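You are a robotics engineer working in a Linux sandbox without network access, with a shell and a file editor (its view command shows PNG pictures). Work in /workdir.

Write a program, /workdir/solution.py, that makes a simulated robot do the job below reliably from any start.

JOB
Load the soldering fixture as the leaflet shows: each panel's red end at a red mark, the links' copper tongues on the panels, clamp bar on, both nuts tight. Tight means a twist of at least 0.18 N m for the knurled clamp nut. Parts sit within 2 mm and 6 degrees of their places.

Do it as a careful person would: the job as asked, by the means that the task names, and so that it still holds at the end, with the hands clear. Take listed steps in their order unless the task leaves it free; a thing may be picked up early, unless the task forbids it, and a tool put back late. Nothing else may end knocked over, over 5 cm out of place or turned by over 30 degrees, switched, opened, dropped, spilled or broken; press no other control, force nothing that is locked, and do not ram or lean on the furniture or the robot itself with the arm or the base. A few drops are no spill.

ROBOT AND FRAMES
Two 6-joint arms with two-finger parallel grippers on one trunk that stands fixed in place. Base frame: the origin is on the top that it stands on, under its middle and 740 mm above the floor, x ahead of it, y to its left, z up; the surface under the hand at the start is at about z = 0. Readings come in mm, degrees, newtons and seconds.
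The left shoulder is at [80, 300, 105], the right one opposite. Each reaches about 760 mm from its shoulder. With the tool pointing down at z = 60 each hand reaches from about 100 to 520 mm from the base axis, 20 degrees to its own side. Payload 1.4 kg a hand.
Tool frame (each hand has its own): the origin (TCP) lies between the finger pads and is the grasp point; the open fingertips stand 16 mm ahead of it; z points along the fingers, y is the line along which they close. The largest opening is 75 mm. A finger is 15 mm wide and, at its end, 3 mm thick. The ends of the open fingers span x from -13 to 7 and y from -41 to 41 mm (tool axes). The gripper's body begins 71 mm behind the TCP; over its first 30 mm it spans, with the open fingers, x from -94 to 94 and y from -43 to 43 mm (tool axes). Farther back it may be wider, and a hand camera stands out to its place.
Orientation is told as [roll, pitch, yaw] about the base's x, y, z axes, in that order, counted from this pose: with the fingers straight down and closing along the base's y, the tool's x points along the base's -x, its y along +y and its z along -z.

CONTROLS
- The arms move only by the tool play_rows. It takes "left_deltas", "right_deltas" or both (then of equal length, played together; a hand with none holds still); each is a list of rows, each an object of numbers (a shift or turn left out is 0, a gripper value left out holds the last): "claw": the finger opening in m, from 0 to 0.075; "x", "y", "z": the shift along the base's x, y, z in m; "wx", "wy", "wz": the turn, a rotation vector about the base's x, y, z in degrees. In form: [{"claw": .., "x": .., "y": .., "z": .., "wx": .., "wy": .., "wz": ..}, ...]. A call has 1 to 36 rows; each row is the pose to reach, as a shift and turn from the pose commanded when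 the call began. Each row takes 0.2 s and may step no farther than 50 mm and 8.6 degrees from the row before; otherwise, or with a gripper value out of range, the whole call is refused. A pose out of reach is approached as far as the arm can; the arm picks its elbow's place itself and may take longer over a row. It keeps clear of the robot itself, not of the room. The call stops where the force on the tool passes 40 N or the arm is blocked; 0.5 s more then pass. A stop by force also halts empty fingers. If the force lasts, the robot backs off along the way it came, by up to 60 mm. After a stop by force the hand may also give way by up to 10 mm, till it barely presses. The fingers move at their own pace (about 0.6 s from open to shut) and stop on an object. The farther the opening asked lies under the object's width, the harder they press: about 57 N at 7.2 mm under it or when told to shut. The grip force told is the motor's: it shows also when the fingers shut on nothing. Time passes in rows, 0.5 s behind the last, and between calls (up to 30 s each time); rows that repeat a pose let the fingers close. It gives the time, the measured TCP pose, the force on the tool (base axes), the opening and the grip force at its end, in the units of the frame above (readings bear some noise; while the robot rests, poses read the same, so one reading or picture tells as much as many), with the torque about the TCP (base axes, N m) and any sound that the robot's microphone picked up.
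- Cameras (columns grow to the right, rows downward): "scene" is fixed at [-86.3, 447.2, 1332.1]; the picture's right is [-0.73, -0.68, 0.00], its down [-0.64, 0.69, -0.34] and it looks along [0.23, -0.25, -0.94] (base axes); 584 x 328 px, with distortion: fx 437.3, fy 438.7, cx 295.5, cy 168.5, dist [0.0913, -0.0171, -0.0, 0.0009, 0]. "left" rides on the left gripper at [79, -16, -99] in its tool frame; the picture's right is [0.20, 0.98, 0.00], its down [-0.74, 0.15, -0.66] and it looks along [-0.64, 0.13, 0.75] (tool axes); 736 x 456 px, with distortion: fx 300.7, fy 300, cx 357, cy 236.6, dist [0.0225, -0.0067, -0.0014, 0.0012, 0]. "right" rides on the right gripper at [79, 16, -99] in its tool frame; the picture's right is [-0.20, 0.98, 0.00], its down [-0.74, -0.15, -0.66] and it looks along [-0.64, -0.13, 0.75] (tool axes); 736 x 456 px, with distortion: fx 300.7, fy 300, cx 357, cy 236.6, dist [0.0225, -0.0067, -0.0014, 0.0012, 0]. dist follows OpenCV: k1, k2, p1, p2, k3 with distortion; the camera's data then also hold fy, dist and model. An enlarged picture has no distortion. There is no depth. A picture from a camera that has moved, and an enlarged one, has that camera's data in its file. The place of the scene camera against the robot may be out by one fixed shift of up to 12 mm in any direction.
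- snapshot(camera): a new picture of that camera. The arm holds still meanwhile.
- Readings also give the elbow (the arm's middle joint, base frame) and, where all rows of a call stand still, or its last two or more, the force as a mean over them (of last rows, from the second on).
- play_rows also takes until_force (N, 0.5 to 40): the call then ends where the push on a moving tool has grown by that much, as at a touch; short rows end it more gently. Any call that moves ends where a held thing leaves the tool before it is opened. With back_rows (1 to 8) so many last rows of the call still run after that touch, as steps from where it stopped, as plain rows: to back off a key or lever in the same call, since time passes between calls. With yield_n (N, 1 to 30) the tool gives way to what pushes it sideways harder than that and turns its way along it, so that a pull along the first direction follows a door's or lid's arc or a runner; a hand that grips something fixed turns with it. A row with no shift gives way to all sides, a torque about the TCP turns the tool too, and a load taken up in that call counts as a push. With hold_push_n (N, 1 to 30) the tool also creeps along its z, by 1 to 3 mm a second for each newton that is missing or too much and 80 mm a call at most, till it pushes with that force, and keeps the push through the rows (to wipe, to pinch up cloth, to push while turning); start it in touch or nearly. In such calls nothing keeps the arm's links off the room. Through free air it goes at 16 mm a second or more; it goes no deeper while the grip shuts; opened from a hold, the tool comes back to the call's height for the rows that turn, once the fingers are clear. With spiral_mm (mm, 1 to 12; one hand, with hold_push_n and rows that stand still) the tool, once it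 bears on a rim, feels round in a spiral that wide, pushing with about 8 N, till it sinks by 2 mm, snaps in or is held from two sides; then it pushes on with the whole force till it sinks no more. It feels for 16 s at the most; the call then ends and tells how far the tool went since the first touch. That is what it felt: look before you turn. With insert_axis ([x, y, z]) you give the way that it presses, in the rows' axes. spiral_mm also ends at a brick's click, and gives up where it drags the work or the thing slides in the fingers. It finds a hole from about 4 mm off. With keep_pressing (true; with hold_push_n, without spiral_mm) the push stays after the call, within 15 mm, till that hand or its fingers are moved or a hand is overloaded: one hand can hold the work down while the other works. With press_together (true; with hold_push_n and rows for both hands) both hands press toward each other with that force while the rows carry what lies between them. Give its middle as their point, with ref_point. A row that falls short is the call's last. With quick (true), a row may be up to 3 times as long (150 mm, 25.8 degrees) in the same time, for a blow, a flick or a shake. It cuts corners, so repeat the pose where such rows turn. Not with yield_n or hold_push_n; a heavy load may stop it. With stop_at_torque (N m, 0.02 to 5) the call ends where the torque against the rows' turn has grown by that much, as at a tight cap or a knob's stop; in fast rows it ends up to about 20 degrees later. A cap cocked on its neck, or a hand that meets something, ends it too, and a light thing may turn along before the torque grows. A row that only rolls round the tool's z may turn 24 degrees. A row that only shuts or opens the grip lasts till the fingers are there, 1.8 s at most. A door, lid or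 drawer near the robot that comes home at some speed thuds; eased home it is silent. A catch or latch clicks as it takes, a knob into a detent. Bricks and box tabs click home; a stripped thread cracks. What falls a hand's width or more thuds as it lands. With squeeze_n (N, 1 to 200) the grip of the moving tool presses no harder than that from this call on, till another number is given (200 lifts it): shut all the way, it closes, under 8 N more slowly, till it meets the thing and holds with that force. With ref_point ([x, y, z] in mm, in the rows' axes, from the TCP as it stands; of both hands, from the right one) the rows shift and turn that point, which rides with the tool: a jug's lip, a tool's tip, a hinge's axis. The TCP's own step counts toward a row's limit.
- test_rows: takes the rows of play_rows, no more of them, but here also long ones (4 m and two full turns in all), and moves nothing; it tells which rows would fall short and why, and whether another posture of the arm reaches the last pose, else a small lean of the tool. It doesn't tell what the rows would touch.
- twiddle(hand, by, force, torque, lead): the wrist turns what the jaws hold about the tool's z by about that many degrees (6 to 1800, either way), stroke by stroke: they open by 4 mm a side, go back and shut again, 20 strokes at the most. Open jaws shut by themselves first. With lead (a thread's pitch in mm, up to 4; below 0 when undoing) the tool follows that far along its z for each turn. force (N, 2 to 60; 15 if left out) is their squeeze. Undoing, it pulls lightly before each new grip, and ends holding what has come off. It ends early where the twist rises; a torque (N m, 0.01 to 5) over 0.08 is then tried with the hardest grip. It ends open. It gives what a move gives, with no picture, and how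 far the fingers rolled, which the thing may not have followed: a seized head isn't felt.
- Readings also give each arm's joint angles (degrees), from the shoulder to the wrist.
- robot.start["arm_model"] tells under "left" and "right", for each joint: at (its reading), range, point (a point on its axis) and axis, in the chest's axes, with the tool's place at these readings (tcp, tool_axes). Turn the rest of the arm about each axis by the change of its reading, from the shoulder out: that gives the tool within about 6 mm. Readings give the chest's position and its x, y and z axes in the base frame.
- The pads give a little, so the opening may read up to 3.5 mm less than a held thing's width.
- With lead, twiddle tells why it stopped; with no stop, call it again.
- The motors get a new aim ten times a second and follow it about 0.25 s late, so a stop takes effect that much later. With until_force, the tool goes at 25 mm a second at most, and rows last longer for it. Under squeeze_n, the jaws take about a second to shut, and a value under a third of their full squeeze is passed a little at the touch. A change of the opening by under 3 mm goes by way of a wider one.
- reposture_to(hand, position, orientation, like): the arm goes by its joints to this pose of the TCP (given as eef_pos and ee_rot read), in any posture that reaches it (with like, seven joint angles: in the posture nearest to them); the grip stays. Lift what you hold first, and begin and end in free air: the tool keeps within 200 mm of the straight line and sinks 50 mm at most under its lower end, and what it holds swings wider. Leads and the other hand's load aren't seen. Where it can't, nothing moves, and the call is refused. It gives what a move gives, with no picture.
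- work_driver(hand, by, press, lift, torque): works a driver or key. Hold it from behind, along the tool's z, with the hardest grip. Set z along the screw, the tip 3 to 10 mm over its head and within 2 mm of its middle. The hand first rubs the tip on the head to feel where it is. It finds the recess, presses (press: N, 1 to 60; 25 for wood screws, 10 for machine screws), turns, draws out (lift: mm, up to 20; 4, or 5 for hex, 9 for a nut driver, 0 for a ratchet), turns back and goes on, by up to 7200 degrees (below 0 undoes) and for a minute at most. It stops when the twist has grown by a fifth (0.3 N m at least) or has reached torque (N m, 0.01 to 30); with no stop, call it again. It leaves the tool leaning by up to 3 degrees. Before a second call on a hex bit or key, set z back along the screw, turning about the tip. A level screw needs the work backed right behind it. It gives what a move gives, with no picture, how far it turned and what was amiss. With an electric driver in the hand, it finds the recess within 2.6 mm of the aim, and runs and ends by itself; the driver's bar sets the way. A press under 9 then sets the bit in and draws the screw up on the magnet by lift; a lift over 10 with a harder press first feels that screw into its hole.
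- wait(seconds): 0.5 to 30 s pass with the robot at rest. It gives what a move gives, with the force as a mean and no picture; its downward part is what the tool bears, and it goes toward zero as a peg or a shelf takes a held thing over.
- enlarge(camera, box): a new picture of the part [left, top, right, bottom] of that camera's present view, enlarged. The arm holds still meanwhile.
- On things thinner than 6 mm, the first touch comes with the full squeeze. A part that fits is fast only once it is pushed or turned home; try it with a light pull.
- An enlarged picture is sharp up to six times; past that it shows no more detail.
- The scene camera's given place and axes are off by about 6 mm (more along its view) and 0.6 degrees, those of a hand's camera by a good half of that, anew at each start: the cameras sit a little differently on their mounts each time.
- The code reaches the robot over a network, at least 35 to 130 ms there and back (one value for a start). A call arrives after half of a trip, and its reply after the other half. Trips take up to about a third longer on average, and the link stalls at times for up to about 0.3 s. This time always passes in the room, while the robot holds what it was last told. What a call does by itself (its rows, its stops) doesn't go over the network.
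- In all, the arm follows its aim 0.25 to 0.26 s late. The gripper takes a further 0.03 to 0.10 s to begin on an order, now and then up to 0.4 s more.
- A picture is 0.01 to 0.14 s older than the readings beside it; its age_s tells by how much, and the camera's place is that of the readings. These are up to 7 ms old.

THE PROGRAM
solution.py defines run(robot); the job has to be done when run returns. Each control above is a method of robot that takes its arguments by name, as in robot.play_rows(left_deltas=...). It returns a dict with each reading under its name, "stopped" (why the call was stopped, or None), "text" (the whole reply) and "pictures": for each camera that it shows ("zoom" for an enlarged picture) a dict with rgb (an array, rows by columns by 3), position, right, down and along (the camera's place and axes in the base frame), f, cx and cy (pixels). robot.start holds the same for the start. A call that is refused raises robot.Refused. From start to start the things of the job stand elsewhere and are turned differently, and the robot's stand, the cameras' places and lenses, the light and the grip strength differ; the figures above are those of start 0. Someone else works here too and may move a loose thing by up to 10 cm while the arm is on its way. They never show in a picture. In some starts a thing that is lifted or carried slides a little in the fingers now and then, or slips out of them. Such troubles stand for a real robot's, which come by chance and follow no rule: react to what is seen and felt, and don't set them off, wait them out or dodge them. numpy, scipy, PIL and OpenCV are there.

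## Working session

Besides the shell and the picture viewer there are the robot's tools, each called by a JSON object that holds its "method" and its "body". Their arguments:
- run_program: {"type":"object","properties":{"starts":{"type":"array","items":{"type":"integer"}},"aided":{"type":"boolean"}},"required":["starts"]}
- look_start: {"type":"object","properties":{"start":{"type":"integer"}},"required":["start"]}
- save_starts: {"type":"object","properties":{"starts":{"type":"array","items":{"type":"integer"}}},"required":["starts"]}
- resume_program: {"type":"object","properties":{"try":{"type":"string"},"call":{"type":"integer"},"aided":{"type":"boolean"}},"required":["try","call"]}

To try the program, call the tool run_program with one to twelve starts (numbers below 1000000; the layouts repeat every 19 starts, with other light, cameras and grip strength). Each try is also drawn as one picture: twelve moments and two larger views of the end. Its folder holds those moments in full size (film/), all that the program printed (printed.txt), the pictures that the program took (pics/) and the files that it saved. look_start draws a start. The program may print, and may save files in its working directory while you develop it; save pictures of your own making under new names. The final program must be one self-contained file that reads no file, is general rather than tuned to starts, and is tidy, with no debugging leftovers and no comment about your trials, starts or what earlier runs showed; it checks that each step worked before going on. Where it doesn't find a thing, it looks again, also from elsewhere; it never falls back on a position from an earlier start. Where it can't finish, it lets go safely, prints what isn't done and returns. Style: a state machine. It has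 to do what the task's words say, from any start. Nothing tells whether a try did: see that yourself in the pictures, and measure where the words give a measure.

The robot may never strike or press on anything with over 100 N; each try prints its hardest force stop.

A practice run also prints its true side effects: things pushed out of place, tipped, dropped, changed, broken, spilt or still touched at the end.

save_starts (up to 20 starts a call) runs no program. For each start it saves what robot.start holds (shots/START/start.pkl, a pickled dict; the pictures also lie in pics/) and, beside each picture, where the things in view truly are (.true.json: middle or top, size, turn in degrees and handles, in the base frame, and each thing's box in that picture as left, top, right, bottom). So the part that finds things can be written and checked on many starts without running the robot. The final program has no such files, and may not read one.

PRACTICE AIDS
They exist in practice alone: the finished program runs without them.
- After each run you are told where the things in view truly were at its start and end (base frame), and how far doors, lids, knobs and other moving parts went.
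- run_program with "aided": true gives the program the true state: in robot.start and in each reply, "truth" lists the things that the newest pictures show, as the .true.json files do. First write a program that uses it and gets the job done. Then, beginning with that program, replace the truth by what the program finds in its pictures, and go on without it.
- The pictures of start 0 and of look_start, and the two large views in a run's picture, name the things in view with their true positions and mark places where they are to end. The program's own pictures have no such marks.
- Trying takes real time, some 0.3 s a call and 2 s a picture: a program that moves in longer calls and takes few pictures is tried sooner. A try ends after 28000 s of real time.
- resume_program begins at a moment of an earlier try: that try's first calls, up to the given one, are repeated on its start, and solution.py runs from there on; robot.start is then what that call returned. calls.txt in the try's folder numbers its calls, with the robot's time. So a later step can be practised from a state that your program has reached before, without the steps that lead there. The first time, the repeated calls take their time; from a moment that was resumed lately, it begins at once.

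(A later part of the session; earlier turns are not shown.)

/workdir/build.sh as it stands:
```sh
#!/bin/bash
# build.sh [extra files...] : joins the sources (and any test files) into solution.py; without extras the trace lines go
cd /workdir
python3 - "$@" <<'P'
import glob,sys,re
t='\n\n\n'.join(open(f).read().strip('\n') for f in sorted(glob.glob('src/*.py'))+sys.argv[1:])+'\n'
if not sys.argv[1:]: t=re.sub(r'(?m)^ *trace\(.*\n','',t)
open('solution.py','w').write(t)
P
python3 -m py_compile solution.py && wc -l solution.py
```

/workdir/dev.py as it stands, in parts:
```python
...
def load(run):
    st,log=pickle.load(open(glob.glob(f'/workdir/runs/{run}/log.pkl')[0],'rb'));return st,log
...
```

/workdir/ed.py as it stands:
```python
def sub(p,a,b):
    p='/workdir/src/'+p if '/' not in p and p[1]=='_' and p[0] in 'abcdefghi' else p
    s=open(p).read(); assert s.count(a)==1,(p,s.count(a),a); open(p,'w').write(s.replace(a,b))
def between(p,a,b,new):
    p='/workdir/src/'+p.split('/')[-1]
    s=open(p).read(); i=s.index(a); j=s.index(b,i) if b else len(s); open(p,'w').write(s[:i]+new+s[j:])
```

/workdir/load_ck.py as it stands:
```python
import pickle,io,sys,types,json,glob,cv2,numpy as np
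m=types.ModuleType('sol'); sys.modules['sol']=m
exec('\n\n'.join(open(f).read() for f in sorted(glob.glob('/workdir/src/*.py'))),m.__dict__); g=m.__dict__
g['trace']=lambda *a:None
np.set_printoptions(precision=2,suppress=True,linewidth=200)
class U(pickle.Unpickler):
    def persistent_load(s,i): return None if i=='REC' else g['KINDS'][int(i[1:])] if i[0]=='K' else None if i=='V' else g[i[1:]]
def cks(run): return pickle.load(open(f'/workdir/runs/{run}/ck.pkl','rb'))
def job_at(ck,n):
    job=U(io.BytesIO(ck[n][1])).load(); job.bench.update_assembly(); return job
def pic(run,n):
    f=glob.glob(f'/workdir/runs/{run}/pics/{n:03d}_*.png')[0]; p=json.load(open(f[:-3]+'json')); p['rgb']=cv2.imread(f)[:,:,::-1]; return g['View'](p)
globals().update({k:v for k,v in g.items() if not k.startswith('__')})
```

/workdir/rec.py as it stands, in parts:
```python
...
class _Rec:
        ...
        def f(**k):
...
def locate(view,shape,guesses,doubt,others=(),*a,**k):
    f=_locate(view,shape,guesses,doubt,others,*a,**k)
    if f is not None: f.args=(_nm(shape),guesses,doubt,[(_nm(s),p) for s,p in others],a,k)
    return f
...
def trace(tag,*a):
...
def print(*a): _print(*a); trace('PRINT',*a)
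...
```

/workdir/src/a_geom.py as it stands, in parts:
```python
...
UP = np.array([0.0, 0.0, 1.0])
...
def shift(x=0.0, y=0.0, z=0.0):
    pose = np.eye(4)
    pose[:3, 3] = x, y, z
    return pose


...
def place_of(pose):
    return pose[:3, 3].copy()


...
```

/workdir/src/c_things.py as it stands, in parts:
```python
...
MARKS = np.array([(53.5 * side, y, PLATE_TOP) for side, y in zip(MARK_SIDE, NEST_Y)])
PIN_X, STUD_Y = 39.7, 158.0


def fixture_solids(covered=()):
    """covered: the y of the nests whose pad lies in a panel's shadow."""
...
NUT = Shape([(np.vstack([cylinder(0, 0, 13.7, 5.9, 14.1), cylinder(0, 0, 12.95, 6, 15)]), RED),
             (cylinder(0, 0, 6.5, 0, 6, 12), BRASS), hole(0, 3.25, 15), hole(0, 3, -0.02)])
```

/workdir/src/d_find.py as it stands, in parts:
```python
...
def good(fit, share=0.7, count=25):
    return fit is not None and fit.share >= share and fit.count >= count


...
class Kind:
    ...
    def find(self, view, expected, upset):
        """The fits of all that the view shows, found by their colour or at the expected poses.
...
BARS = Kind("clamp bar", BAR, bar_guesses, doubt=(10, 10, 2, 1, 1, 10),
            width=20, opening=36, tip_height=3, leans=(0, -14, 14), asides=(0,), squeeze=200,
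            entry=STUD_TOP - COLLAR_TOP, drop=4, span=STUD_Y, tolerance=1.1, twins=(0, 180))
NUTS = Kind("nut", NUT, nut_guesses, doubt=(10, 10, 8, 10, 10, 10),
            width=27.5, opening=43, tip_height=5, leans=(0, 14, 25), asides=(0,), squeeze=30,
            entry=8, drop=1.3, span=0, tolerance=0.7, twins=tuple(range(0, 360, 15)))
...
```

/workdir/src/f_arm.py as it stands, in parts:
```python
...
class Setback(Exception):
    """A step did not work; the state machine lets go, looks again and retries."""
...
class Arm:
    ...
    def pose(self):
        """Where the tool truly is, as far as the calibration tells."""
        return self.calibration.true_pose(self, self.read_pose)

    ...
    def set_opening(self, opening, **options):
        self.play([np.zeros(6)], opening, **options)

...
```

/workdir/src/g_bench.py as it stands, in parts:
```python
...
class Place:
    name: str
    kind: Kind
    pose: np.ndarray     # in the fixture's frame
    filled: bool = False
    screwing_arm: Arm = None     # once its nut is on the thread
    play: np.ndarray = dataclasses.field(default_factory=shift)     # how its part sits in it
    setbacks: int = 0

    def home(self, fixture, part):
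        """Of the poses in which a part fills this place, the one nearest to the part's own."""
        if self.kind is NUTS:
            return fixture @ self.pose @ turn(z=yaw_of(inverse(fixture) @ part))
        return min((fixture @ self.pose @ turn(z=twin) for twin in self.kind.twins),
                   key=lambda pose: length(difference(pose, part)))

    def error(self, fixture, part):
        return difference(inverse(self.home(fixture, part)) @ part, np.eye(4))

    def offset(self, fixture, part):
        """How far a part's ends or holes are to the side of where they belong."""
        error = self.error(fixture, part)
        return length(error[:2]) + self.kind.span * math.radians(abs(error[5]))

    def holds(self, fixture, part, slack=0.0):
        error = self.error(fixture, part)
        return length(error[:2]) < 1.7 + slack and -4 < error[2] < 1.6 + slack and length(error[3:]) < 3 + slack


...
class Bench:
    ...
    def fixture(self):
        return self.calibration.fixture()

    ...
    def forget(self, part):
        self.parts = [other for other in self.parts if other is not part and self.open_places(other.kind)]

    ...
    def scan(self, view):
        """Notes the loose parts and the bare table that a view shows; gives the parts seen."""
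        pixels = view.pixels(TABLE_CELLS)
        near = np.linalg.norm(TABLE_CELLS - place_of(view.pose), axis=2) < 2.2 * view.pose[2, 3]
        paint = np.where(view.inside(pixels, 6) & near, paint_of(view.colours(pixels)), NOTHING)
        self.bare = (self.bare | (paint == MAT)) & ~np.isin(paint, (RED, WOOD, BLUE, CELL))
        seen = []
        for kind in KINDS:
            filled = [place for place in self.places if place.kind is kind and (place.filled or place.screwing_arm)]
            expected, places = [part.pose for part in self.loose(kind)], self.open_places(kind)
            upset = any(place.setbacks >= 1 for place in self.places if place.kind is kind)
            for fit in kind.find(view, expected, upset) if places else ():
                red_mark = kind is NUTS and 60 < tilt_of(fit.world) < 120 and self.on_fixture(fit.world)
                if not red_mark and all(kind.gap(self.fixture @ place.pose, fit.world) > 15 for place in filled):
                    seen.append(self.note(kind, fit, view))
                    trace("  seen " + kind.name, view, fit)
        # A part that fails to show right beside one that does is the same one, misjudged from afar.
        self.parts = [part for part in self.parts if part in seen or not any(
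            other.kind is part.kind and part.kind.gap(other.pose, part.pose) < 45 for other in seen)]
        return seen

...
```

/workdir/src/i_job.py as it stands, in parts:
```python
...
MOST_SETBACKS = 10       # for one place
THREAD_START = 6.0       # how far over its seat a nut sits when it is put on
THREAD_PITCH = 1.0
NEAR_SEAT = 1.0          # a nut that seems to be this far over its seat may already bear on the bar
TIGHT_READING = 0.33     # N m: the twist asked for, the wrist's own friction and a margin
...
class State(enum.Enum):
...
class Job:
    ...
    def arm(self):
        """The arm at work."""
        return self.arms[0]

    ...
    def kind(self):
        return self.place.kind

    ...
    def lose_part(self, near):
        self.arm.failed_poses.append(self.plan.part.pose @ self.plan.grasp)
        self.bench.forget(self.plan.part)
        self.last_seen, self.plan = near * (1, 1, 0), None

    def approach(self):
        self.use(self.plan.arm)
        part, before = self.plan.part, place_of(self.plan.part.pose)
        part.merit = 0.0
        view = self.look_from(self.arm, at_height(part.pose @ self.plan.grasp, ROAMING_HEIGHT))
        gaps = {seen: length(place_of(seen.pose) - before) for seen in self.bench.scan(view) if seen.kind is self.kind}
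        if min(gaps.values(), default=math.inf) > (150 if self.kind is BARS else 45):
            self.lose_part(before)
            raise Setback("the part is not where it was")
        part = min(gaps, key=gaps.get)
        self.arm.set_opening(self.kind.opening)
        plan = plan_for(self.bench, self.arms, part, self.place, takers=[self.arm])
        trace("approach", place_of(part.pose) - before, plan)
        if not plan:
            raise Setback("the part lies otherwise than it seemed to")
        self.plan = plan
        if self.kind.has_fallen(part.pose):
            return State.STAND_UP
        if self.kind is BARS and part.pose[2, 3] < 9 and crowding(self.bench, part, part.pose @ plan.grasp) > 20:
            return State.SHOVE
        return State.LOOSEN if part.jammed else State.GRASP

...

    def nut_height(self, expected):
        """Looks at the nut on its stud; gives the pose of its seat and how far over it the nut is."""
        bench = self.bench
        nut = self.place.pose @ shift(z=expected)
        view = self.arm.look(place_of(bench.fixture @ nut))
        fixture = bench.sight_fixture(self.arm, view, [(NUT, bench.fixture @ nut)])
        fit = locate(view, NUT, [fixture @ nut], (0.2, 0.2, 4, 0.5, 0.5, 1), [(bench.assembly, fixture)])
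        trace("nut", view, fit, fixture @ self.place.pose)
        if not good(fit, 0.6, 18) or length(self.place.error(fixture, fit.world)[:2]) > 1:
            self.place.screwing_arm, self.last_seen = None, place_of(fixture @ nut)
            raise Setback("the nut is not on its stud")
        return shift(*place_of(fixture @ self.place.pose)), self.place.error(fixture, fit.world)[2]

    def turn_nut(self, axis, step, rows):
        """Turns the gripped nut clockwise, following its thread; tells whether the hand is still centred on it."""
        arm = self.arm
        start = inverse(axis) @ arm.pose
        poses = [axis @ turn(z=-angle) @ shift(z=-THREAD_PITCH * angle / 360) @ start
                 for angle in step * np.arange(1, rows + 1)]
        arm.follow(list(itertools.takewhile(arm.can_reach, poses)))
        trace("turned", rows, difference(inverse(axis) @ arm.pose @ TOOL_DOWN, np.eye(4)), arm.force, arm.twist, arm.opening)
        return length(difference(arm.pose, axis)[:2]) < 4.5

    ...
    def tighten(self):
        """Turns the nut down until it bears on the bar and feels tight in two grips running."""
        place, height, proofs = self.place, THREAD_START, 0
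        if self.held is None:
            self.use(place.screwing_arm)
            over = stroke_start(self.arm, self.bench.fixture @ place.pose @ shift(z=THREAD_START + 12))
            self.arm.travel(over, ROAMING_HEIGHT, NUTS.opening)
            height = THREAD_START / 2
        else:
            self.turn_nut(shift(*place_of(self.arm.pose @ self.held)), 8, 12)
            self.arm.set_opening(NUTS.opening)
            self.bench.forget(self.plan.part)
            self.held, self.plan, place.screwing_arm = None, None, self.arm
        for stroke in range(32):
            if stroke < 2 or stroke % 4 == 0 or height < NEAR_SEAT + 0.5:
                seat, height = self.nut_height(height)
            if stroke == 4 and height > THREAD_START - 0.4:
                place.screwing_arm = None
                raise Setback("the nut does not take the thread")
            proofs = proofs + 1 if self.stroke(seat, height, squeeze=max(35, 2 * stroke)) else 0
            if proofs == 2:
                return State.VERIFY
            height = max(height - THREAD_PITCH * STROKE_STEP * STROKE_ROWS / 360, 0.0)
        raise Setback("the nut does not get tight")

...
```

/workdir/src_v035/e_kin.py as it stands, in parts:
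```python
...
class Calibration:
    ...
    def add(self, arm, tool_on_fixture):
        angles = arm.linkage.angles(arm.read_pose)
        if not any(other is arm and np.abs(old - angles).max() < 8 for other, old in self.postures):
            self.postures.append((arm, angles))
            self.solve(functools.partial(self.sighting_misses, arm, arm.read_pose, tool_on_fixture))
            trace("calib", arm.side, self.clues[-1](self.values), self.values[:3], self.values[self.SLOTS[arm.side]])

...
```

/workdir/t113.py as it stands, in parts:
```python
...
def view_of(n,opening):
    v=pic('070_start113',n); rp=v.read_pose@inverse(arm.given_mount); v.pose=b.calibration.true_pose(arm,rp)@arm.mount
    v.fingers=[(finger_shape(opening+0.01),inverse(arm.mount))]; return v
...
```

```bash
cd /workdir && python3 - <<'P'
from ed import *
sub('src/i_job.py','''THREAD_START = 6.0       # how far over its seat a nut sits when it is put on
THREAD_PITCH = 1.0
''','')
sub('src/c_things.py','''PIN_X, STUD_Y = 39.7, 158.0
''','''PIN_X, STUD_Y = 39.7, 158.0
THREAD_PITCH = 1.0
THREAD_START = 6.0     # how far over its seat a nut sits when it is put on
''')
sub('src/g_bench.py','''    screwing_arm: Arm = None     # once its nut is on the thread
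''','''    screwing_arm: Arm = None     # once its nut is on the thread
    turned_as_found: bool = False     # whether a nut that was found on its stud has been tried as it sat
''')
sub('src/g_bench.py','''            for fit in kind.find(view, expected, upset) if places else ():
''','''            if kind is NUTS and upset:
                expected += [self.fixture @ place.pose @ shift(z=THREAD_START) for place in places]
            for fit in kind.find(view, expected, upset) if places else ():
''')
sub('src/i_job.py','''        if self.kind is BARS and part.pose[2, 3] < 9 and''','''        if self.kind is NUTS and self.place.offset(self.bench.fixture, part.pose) < 10:
            # It may be on the thread already. Only if turning it leads nowhere is it lifted off.
            self.place.turned_as_found = not self.place.turned_as_found
            if self.place.turned_as_found:
                self.leave_on_stud()
                return State.TIGHTEN
        if self.kind is BARS and part.pose[2, 3] < 9 and''')
sub('src/i_job.py','''    def nut_height(self, expected):''','''    def leave_on_stud(self):
        """From here on the nut counts as on its thread, no longer as a loose part."""
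        self.bench.forget(self.plan.part)
        self.held, self.plan, self.place.screwing_arm = None, None, self.arm

    def nut_height(self, expected):''')
sub('src/i_job.py','''            self.bench.forget(self.plan.part)
            self.held, self.plan, place.screwing_arm = None, None, self.arm
''','''            self.leave_on_stud()
''')
between('src/i_job.py','        fit = locate(view, NUT, [fixture @ nut], (0.2, 0.2','    def turn_nut','''        for aside, share in ((0.2, 0.8), (1.0, 0.6)):
            fit = locate(view, NUT, [fixture @ nut], (aside, aside, 4, 0.5, 0.5, 1), [(bench.assembly, fixture)])
            trace("nut", view, fit, fixture @ self.place.pose)
            if good(fit, share, 18) and self.place.offset(fixture, fit.world) < 3:
                height = self.place.error(fixture, fit.world)[2]
                return shift(*place_of(fit.world) - height * UP), height
        self.place.screwing_arm, self.last_seen = None, place_of(fixture @ nut)
        raise Setback("the nut is not seen on its stud")

''')
sub('src/i_job.py','''            if stroke == 4 and height > THREAD_START - 0.4:
                place.screwing_arm = None
''','''            if stroke == 8 and height > THREAD_START - 1:
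                place.screwing_arm, self.last_seen = None, place_of(seat)
''')
P
grep -n "def nut_height" -A20 src/i_job.py; cat ed.py; sed -n 80,100p rec.py; python3 - <<'P'
import pickle
ck=pickle.load(open('runs/071_start113/ck.pkl','rb')); print([(k,v[0]) for k,v in ck.items()][-14:])
P
```

```text
473:    def nut_height(self, expected):
474-        """Looks at the nut on its stud; gives the pose of its seat and how far over it the nut is."""
475-        bench = self.bench
476-        nut = self.place.pose @ shift(z=expected)
477-        view = self.arm.look(place_of(bench.fixture @ nut))
478-        fixture = bench.sight_fixture(self.arm, view, [(NUT, bench.fixture @ nut)])
479-        for aside, share in ((0.2, 0.8), (1.0, 0.6)):
480-            fit = locate(view, NUT, [fixture @ nut], (aside, aside, 4, 0.5, 0.5, 1), [(bench.assembly, fixture)])
481-            trace("nut", view, fit, fixture @ self.place.pose)
482-            if good(fit, share, 18) and self.place.offset(fixture, fit.world) < 3:
483-                height = self.place.error(fixture, fit.world)[2]
484-                return shift(*place_of(fit.world) - height * UP), height
485-        self.place.screwing_arm, self.last_seen = None, place_of(fixture @ nut)
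486-        raise Setback("the nut is not seen on its stud")
487-
488-    def turn_nut(self, axis, step, rows):
489-        """Turns the gripped nut clockwise, following its thread; tells whether the hand is still centred on it."""
490-        arm = self.arm
491-        start = inverse(axis) @ arm.pose
492-        poses = [axis @ turn(z=-angle) @ shift(z=-THREAD_PITCH * angle / 360) @ start
493-                 for angle in step * np.arange(1, rows + 1)]
def sub(p,a,b):
    p='/workdir/src/'+p if '/' not in p and p[1]=='_' and p[0] in 'abcdefghi' else p
    s=open(p).read(); assert s.count(a)==1,(p,s.count(a),a); open(p,'w').write(s.replace(a,b))
def between(p,a,b,new):
    p='/workdir/src/'+p.split('/')[-1]
    s=open(p).read(); i=s.index(a); j=s.index(b,i) if b else len(s); open(p,'w').write(s[:i]+new+s[j:])
            for arm in job.arms: arm.lens=View(st['pictures'][arm.side])
            globals().get('test',lambda job,state: job.run_from(state))(job,State[state])
        else: _run(REC)
    except _Stop: pass
    finally:
        _pickle.dump((REC.start,REC.log),open('log.pkl','wb')); _pickle.dump(REC.start,open('start.pkl','wb')); _pickle.dump(_CK,open('ck.pkl','wb'))
        print('real s',round(_time.time()-t),'cpu',round(_time.process_time()),'calls',REC.n)
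[(256, 'CARRY'), (259, 'SEAT'), (277, 'CHOOSE'), (287, 'CARRY'), (296, 'CHOOSE'), (305, 'CARRY'), (307, 'SEAT'), (312, 'TIGHTEN'), (434, 'CHOOSE'), (444, 'CARRY'), (447, 'SEAT'), (460, 'TIGHTEN'), (603, 'INSPECT'), (606, 'CHOOSE')]
```

```bash
cd /workdir && cat > cfg_nut.py <<'P'
CFG={'resume':('071_start113',312)}
_nh=Job.nut_height; _tt=Job.tighten; _done=set()
def _nh2(self,expected):
    if 'a' not in _done:
        _done.add('a'); self.place.screwing_arm,self.last_seen=None,place_of(self.bench.fixture@self.place.pose)
        raise Setback('forced: not seen')
    return _nh(self,expected)
def _tt2(self):
    if '5' in self.place.name and 'b' not in _done:
        _done.add('b'); self.arm.set_opening(NUTS.opening); raise Setback('forced: slipped')
    return _tt(self)
Job.nut_height=_nh2; Job.tighten=_tt2
P
./build.sh cfg_nut.py rec.py; cat >> t113.py <<'P'
for n in (392,395,397,399,401,403):
    v=view_of(n,75); print(n,[(place_of(f.world),round(f.share,2),f.count) for f in NUTS.find(v,[b.fixture@p.pose@shift(z=6) for p in b.places[-2:]],True)])
P
python3 t113.py | tail -6
```

```text
2249 solution.py
392 [(array([261.72, 166.47,  40.26]), np.float64(0.98), 53)]
395 [(array([263.83, 168.91,  39.09]), np.float64(1.0), 54)]
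397 [(array([263.37, 167.03,  40.05]), np.float64(1.0), 54)]
399 [(array([263.04, 167.99,  40.2 ]), np.float64(1.0), 46)]
401 []
403 []
```

{"method": "resume_program", "body": {"try": "071_start113", "call": 312}}

```text
start 113: the program ran to its end; ended at 854 s after 299 calls; force stops 0; side effects: none; picture: runs/072_start113/film.png
truly, at the start (base frame, mm): red-tipped solar panel middle [263.0, 354.0, 17.0], turned -64.0 degrees; red-tipped solar panel middle [303.0, 272.0, 17.0], turned 116.0 degrees; red-tipped solar panel middle [320.0, 383.0, 17.0], turned 116.0 degrees; red-tipped solar panel middle [361.0, 300.0, 17.0], turned -64.0 degrees; red-tipped solar panel middle [398.0, 370.0, 17.0], turned -64.0 degrees; tab link middle [248.0, -243.0, 15.0], turned -104.0 degrees; tab link middle [302.0, -257.0, 15.0], turned -104.0 degrees; tab link middle [292.0, -380.0, 15.0], turned 16.0 degrees; clamp bar middle [424.0, 27.0, 6.0], turned -95.0 degrees; knurled clamp nut middle [449.0, -236.0, 8.0], turned 103.0 degrees; knurled clamp nut middle [359.0, -385.0, 12.0], turned 88.0 degrees; panel rest middle [340.0, 341.0, 8.0], turned -64.0 degrees; black parts tray middle [291.0, -309.0, 5.0], turned -104.0 degrees; leaflet middle [589.0, -10.0, 133.0], turned -92.0 degrees
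truly, at the end (base frame, mm): red-tipped solar panel middle [262.0, -48.0, 22.0], turned 180.0 degrees; red-tipped solar panel middle [262.0, 68.0, 22.0], turned 180.0 degrees; red-tipped solar panel middle [262.0, 10.0, 22.0], turned 0.0 degrees; red-tipped solar panel middle [262.0, 126.0, 22.0], turned 0.0 degrees; red-tipped solar panel middle [262.0, -106.0, 22.0], turned 0.0 degrees; tab link middle [228.0, -77.0, 23.0], turned 90.0 degrees; tab link middle [296.0, -19.0, 23.0], turned -90.0 degrees; tab link middle [296.0, 97.0, 23.0], turned -90.0 degrees; tab link middle [227.0, 39.0, 23.0], turned 90.0 degrees; clamp bar middle [263.0, 10.0, 29.0], turned -90.0 degrees; knurled clamp nut middle [262.0, 168.0, 43.0], turned -123.0 degrees; knurled clamp nut middle [262.0, -148.0, 43.0], turned -170.0 degrees; panel rest middle [340.0, 341.0, 8.0], turned -64.0 degrees; black parts tray middle [291.0, -309.0, 5.0], turned -104.0 degrees
Setback with the nut beside panel 1: forced: not seen.
Setback with the nut beside panel 5: forced: slipped.
The fixture is loaded and both nuts are tight.
real s 735 cpu 23 calls 611
```

```bash
cd /workdir && grep -v "turned\|fixture v\|calib\|reach" runs/072_start113/trace.txt | cut -c1-130 | head -70
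```

```text
312 STATE TIGHTEN
314 PRINT Setback with the nut beside panel 1: forced: not seen.
314 STATE RECOVER
318   seen nut v5 (263.4 167.5 40.5 y-0.9 t2.8) sh1.00 n54 m54
318 STATE CHOOSE
320 plan nut beside panel 1 left (263.4 167.5 40.5 y-0.9 t2.8)->(263.0 167.4 35.0 y-74.8 t0.0) lean0 True c4
320 STATE APPROACH
323   seen nut v10 (263.7 168.1 39.9 y0.6 t3.0) sh0.96 n52 m48
324 approach [ 0.4 0.6 -0.6] left (263.7 168.1 39.9 y0.6 t3.0)->(263.0 167.4 35.0 y-74.8 t0.0) lean0 True c4
324 STATE TIGHTEN
327 nut v14 (262.6 167.5 40.1 y0.3 t0.4) sh0.96 n50 m43 d[-0.3 0.1 5.6 -0.1 -0.3 0. ]
332 nut v19 (263.3 167.1 40.0 y-0.1 t0.4) sh0.91 n53 m40 d[-0.3 0.1 5.4 -0.1 -0.3 0. ]
345 nut v32 (263.7 167.1 39.0 y-0.1 t0.5) sh0.89 n51 m36 d[-0.3 0.1 4.1 -0.1 -0.3 0. ]
363 nut v50 (263.9 167.0 36.9 y-0.0 t0.5) sh0.93 n51 m42 d[-0.2 0. 2.2 -0.1 -0.2 -0. ]
373 nut v60 (264.0 167.4 36.2 y-0.1 t0.4) sh0.78 n43 m16 d[-0.3 0.1 1.4 -0.1 -0.3 0. ]
373 nut v60 (263.6 167.9 36.6 y-0.1 t0.2) sh0.95 n52 m45 d[-0.6 0.5 1.8 -0.1 -0. -0. ]
378 nut v65 (263.9 167.4 35.7 y-0.1 t0.4) sh0.88 n50 m34 d[-0.3 0. 0.8 -0.1 -0.3 -0. ]
396 nut v83 (263.3 167.4 35.2 y0.0 t0.3) sh1.00 n56 m54 d[-0.2 -0.2 -0. 0.1 -0.2 0. ]
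415 nut v102 (262.9 167.6 34.8 y-0.0 t0.3) sh1.00 n56 m55 d[-0.2 -0.1 -0.3 0.1 -0.2 0. ]
425 nut v112 (262.7 167.5 34.9 y0.1 t0.1) sh1.00 n56 m56 d[-0. -0. -0.3 0. -0. 0. ]
431 STATE VERIFY
434 verify v121 (262.6 168.0 34.9 y0.4 t0.2) sh0.96 n49 m45 d[-0.1 0. -0.3 0.1 -0.2 0. ]
434 STATE CHOOSE
434 plan nut beside panel 5 right (359.4 -388.6 6.0 y0.4 t5.2)->(264.0 -148.4 35.0 y45.2 t0.0) lean0 True c8
434 STATE APPROACH
437   seen nut v124 (360.4 -387.1 5.6 y-0.4 t4.8) sh0.96 n52 m48
438 approach [ 1. 1.5 -0.4] right (360.4 -387.1 5.6 y-0.4 t4.8)->(264.0 -148.4 35.0 y135.2 t0.0) lean0 True c7
438 STATE GRASP
441 pregrasp v128 (359.5 -387.6 6.1 y-0.3 t3.8) sh0.98 n53 m51 d[-0.9 -0.6 0.6 0.1 1.1 0. ]
442 at grasp [ 0.4 0.2 0.4 -0.2 0.2 0.4] [-1.1 0.2 1.3]
443 closed 26.50 [ 0.4 0.8 2.6 -0.2 -0.2 0.3] [ 0.1 0. -0.3] 27.20
443 STATE CARRY
446 STATE SEAT
447 held v134 (263.7 -148.8 55.4 y135.3 t0.6) sh1.00 n41 m40 d[ 0.2 0.9 2.1 -0.4 0.6 0.2]
447 seat [-0.5 -0.2 19.8 -0.6 -0.4 -0. ] 0.51 [0.1 0.2 1.4]
449 held v136 (261.5 -148.6 46.2 y136.0 t0.7) sh0.95 n38 m34 d[0.1 0.3 0.2 0.4 0.1 0.3]
449 seat [ 0.9 1.1 10.4 0.3 -0.1 -0. ] 1.44 [ 0.3 -0.6 0.5]
451 held v138 (261.4 -149.6 45.2 y136.2 t1.0) sh0.95 n38 m34 d[0. 0.1 0.1 0.2 0. 0.3]
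451 seat [ 0.9 1.4 9.7 0.6 -0.1 -0. ] 1.69 [-2.6 -2.3 -0.9]
453 held v140 (263.2 -148.7 44.4 y136.5 t0.8) sh1.00 n41 m41 d[-0. 0. 0. 0.2 0. 0.3]
453 seat [ 0.5 -0.5 8.6 0.1 0.1 -0. ] 0.69 [ 1.4 1.1 -0.6]
455 held v142 (263.3 -149.5 41.6 y136.7 t0.8) sh1.00 n40 m40 d[ 0.1 0.3 -0.1 0.1 -0.2 0.3]
455 push [0. 0.2 5.8 0.1 0. 0. ] 4.50 [1.3 1.2 0.7]
455 STATE TIGHTEN
456 PRINT Setback with the nut beside panel 5: forced: slipped.
456 STATE RECOVER
460   seen nut v147 (262.5 -149.2 41.7 y0.2 t1.3) sh1.00 n54 m54
460 STATE CHOOSE
462 plan nut beside panel 5 right (262.5 -149.2 41.7 y0.2 t1.3)->(263.6 -148.6 35.0 y30.1 t0.0) lean0 True c4
462 STATE APPROACH
464   seen nut v151 (263.8 -150.0 41.2 y1.5 t1.4) sh1.00 n54 m54
465 approach [ 1.3 -0.7 -0.5] right (263.8 -150.0 41.2 y1.5 t1.4)->(263.6 -148.6 35.0 y30.1 t0.0) lean0 True c4
465 STATE TIGHTEN
468 nut v155 (262.8 -148.3 40.6 y0.1 t0.1) sh1.00 n46 m46 d[-0. -0. 5.4 0.1 -0. -0. ]
473 nut v160 (263.0 -149.2 40.9 y-0.3 t0.5) sh1.00 n58 m58 d[-0.1 -0. 5.3 -0.1 -0.1 -0. ]
487 nut v174 (263.3 -149.4 39.3 y-0.4 t0.6) sh0.98 n57 m55 d[-0.1 -0. 3.9 -0.1 -0.1 -0. ]
504 nut v191 (263.3 -149.5 37.7 y-0.3 t0.5) sh0.98 n58 m56 d[-0.1 0. 2.1 -0.1 -0.1 0. ]
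513 nut v200 (263.4 -149.5 36.7 y-0.4 t0.5) sh0.98 n58 m56 d[-0.1 -0. 1.1 -0.1 -0.1 -0. ]
528 nut v215 (263.2 -149.1 36.2 y-0.2 t0.6) sh1.00 n54 m54 d[-0. -0.1 0.8 0.1 -0. -0. ]
546 nut v233 (263.3 -149.5 36.1 y-0.2 t0.5) sh1.00 n58 m58 d[ 0. 0. 0.1 0. -0. -0. ]
564 nut v251 (263.2 -149.5 35.7 y-0.2 t0.5) sh1.00 n58 m58 d[ 0. -0. -0.2 0. -0. 0. ]
582 nut v269 (263.2 -149.3 35.6 y-0.2 t0.5) sh0.98 n57 m55 d[ 0. -0. -0.4 0. 0. 0. ]
597 nut v284 (263.1 -149.6 35.2 y-0.1 t0.2) sh1.00 n57 m57 d[-0.1 0. -0.1 0. -0.1 -0. ]
603 STATE VERIFY
606 verify v293 (262.8 -150.0 34.7 y-0.1 t0.4) sh0.98 n52 m50 d[-0.1 -0.2 0.3 0.2 -0.1 0. ]
606 STATE INSPECT
609   inspect link between panels 1 and 2 v296 (302.7 95.4 11.9 y90.0 t0.2) sh0.94 n85 m75 d[ 0.1 -0.1 0.1 -0.1 0. -0. ]
609   inspect link between panels 3 and 4 v296 (302.9 -20.3 12.1 y90.1 t0.3) sh0.92 n94 m77 d[ 0.3 -0.3 0.2 0. 0.2 0.1]
609   inspect link between panels 2 and 3 v296 (222.8 37.2 11.6 y-90.1 t0.4) sh0.99 n89 m87 d[ 0.1 -0.4 -0. 0.2 0.1 -0.1]
609   inspect link between panels 4 and 5 v296 (223.4 -78.5 11.8 y-90.0 t0.3) sh0.98 n89 m85 d[-0.2 0.2 -0. -0. -0.2 -0. ]
```

```bash
cd /workdir && grep -h "rocked\|  back" runs/071_start130/trace.txt | cut -c1-130 | head -30; grep -n "def pressing" -A24 src/f_arm.py | cut -d- -f2-
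```

```text
431 rocked [ 7.7 5. 6.7 7.3 10.2 8.1] [-0.3 -1.1 17.5] [ 0.7 -0.3 1.1]
434   back 1.21 [ 4.8 -6.5 21.2] [-0.5 -0.7 -0.5]
441 rocked [ 4.5 11.1] [ 3.2 1.3 18.1] [-0.3 -0.8 1.4]
442   back -0.19 [-4.1 -2.8 18.6] [ 0.6 -1.1 1. ]
453 rocked [ 6.9 9.4 7.3 6.4 10.4 7.1] [-1.1 -0.8 15.9] [ 1.5 -1.5 0.9]
456   back 1.23 [ 5. -5. 19.9] [-0.1 -1.3 -0.8]
469 rocked [ 5.2 10.5 11.6] [ 1.5 -0.3 18.2] [ 1.6 -0.1 1.3]
471   back -0.38 [-6.7 -3.6 18.5] [ 2. -0.8 0.7]
484 rocked [4.7 6.2 6.1 6. 5.3 6.6] [-1.8 -1.1 15.4] [ 1.8 -0.8 1.1]
487   back 0.78 [ 1.4 -6.7 22.2] [ 0.8 -1.7 0.6]
501 rocked [8.7 6.8 8.2 7.1 8.2 7.5] [-3.6 -2.1 19.8] [-0. -1.3 1. ]
504   back -0.45 [-4.8 -2.8 15.4] [-3.1 -4.3 0.2]
521 rocked [4.7 5.7 5.4 6.3 8.5 6.3] [ 2.1 -1.8 18. ] [ 0.6 -2.3 0.8]
524   back 1.07 [ 5.7 -4.2 18.8] [-0.3 -1.1 -0.4]
540 rocked [ 5.4 9.5 8. 10.5 8.9 5.2] [-0.4 2.6 16.2] [ 0.2 -3. 1. ]
543   back -0.51 [-3.5 -3.9 17.4] [ 1.5 -3.1 -0.1]
560 rocked [3.1 4.8 6.4 5.1 3.6 2.9] [ 0.2 -2.2 16.6] [ 3.5 -4.2 0.7]
563   back 0.01 [-2.1 -5.7 19.9] [-0.3 -3.2 -1.3]
580 rocked [2.3 2.4 2.9 2.6 2.4 2.5] [-4.5 0.4 15. ] [-0.7 -2.8 -0.2]
583   back -0.10 [-1.7 0.2 15.4] [-1.4 -2.5 -1.2]
600 rocked [1. 1. 1. 2.2 1.7 2. ] [ 1.6 -0.8 15.4] [ 2.5 -3.6 -0.3]
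603   back 0.05 [-0.8 -1. 20.5] [ 1.1 -4.4 -1.4]
153:    def pressing(self, push):
        """Gives a function that takes the hand to a pose while it pushes down with about that force."""
        aim, lead = self.pose, np.zeros(3)

        def aim_at(pose):
            nonlocal aim
            step, aim = difference(self.as_read(pose), self.as_read(aim)), pose
            self.play([step / 2, step], quick=True)

        def press_to(pose):
            behind = difference(aim, self.pose)[:2] - lead[:2]
            lead[:] = np.clip(lead + 0.6 * np.r_[behind, self.force[2] - push], (-12, -12, -40), (12, 12, 0))
            aim_at(shift(*lead) @ pose)

        try:
            yield press_to
        except Stopped:
            aim = self.pose
            raise
        finally:
            aim_at(self.pose)

    def swivel(self, axis, goal, opening):
        """Goes to a pose by turning round a vertical axis, with the open fingers about a thing on it."""
        angle = (self.linkage.angles(goal) - self.linkage.angles(self.pose))[[0, 5]].sum()
```

```bash
cd /workdir && ./build.sh && grep -c "trace\|pickle\|CFG" solution.py; awk 'length>120' solution.py | wc -l; cp solution.py final_073.py; rm -rf src_bak_073; cp -r src src_bak_073
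```

```text
2115 solution.py
0
0
```

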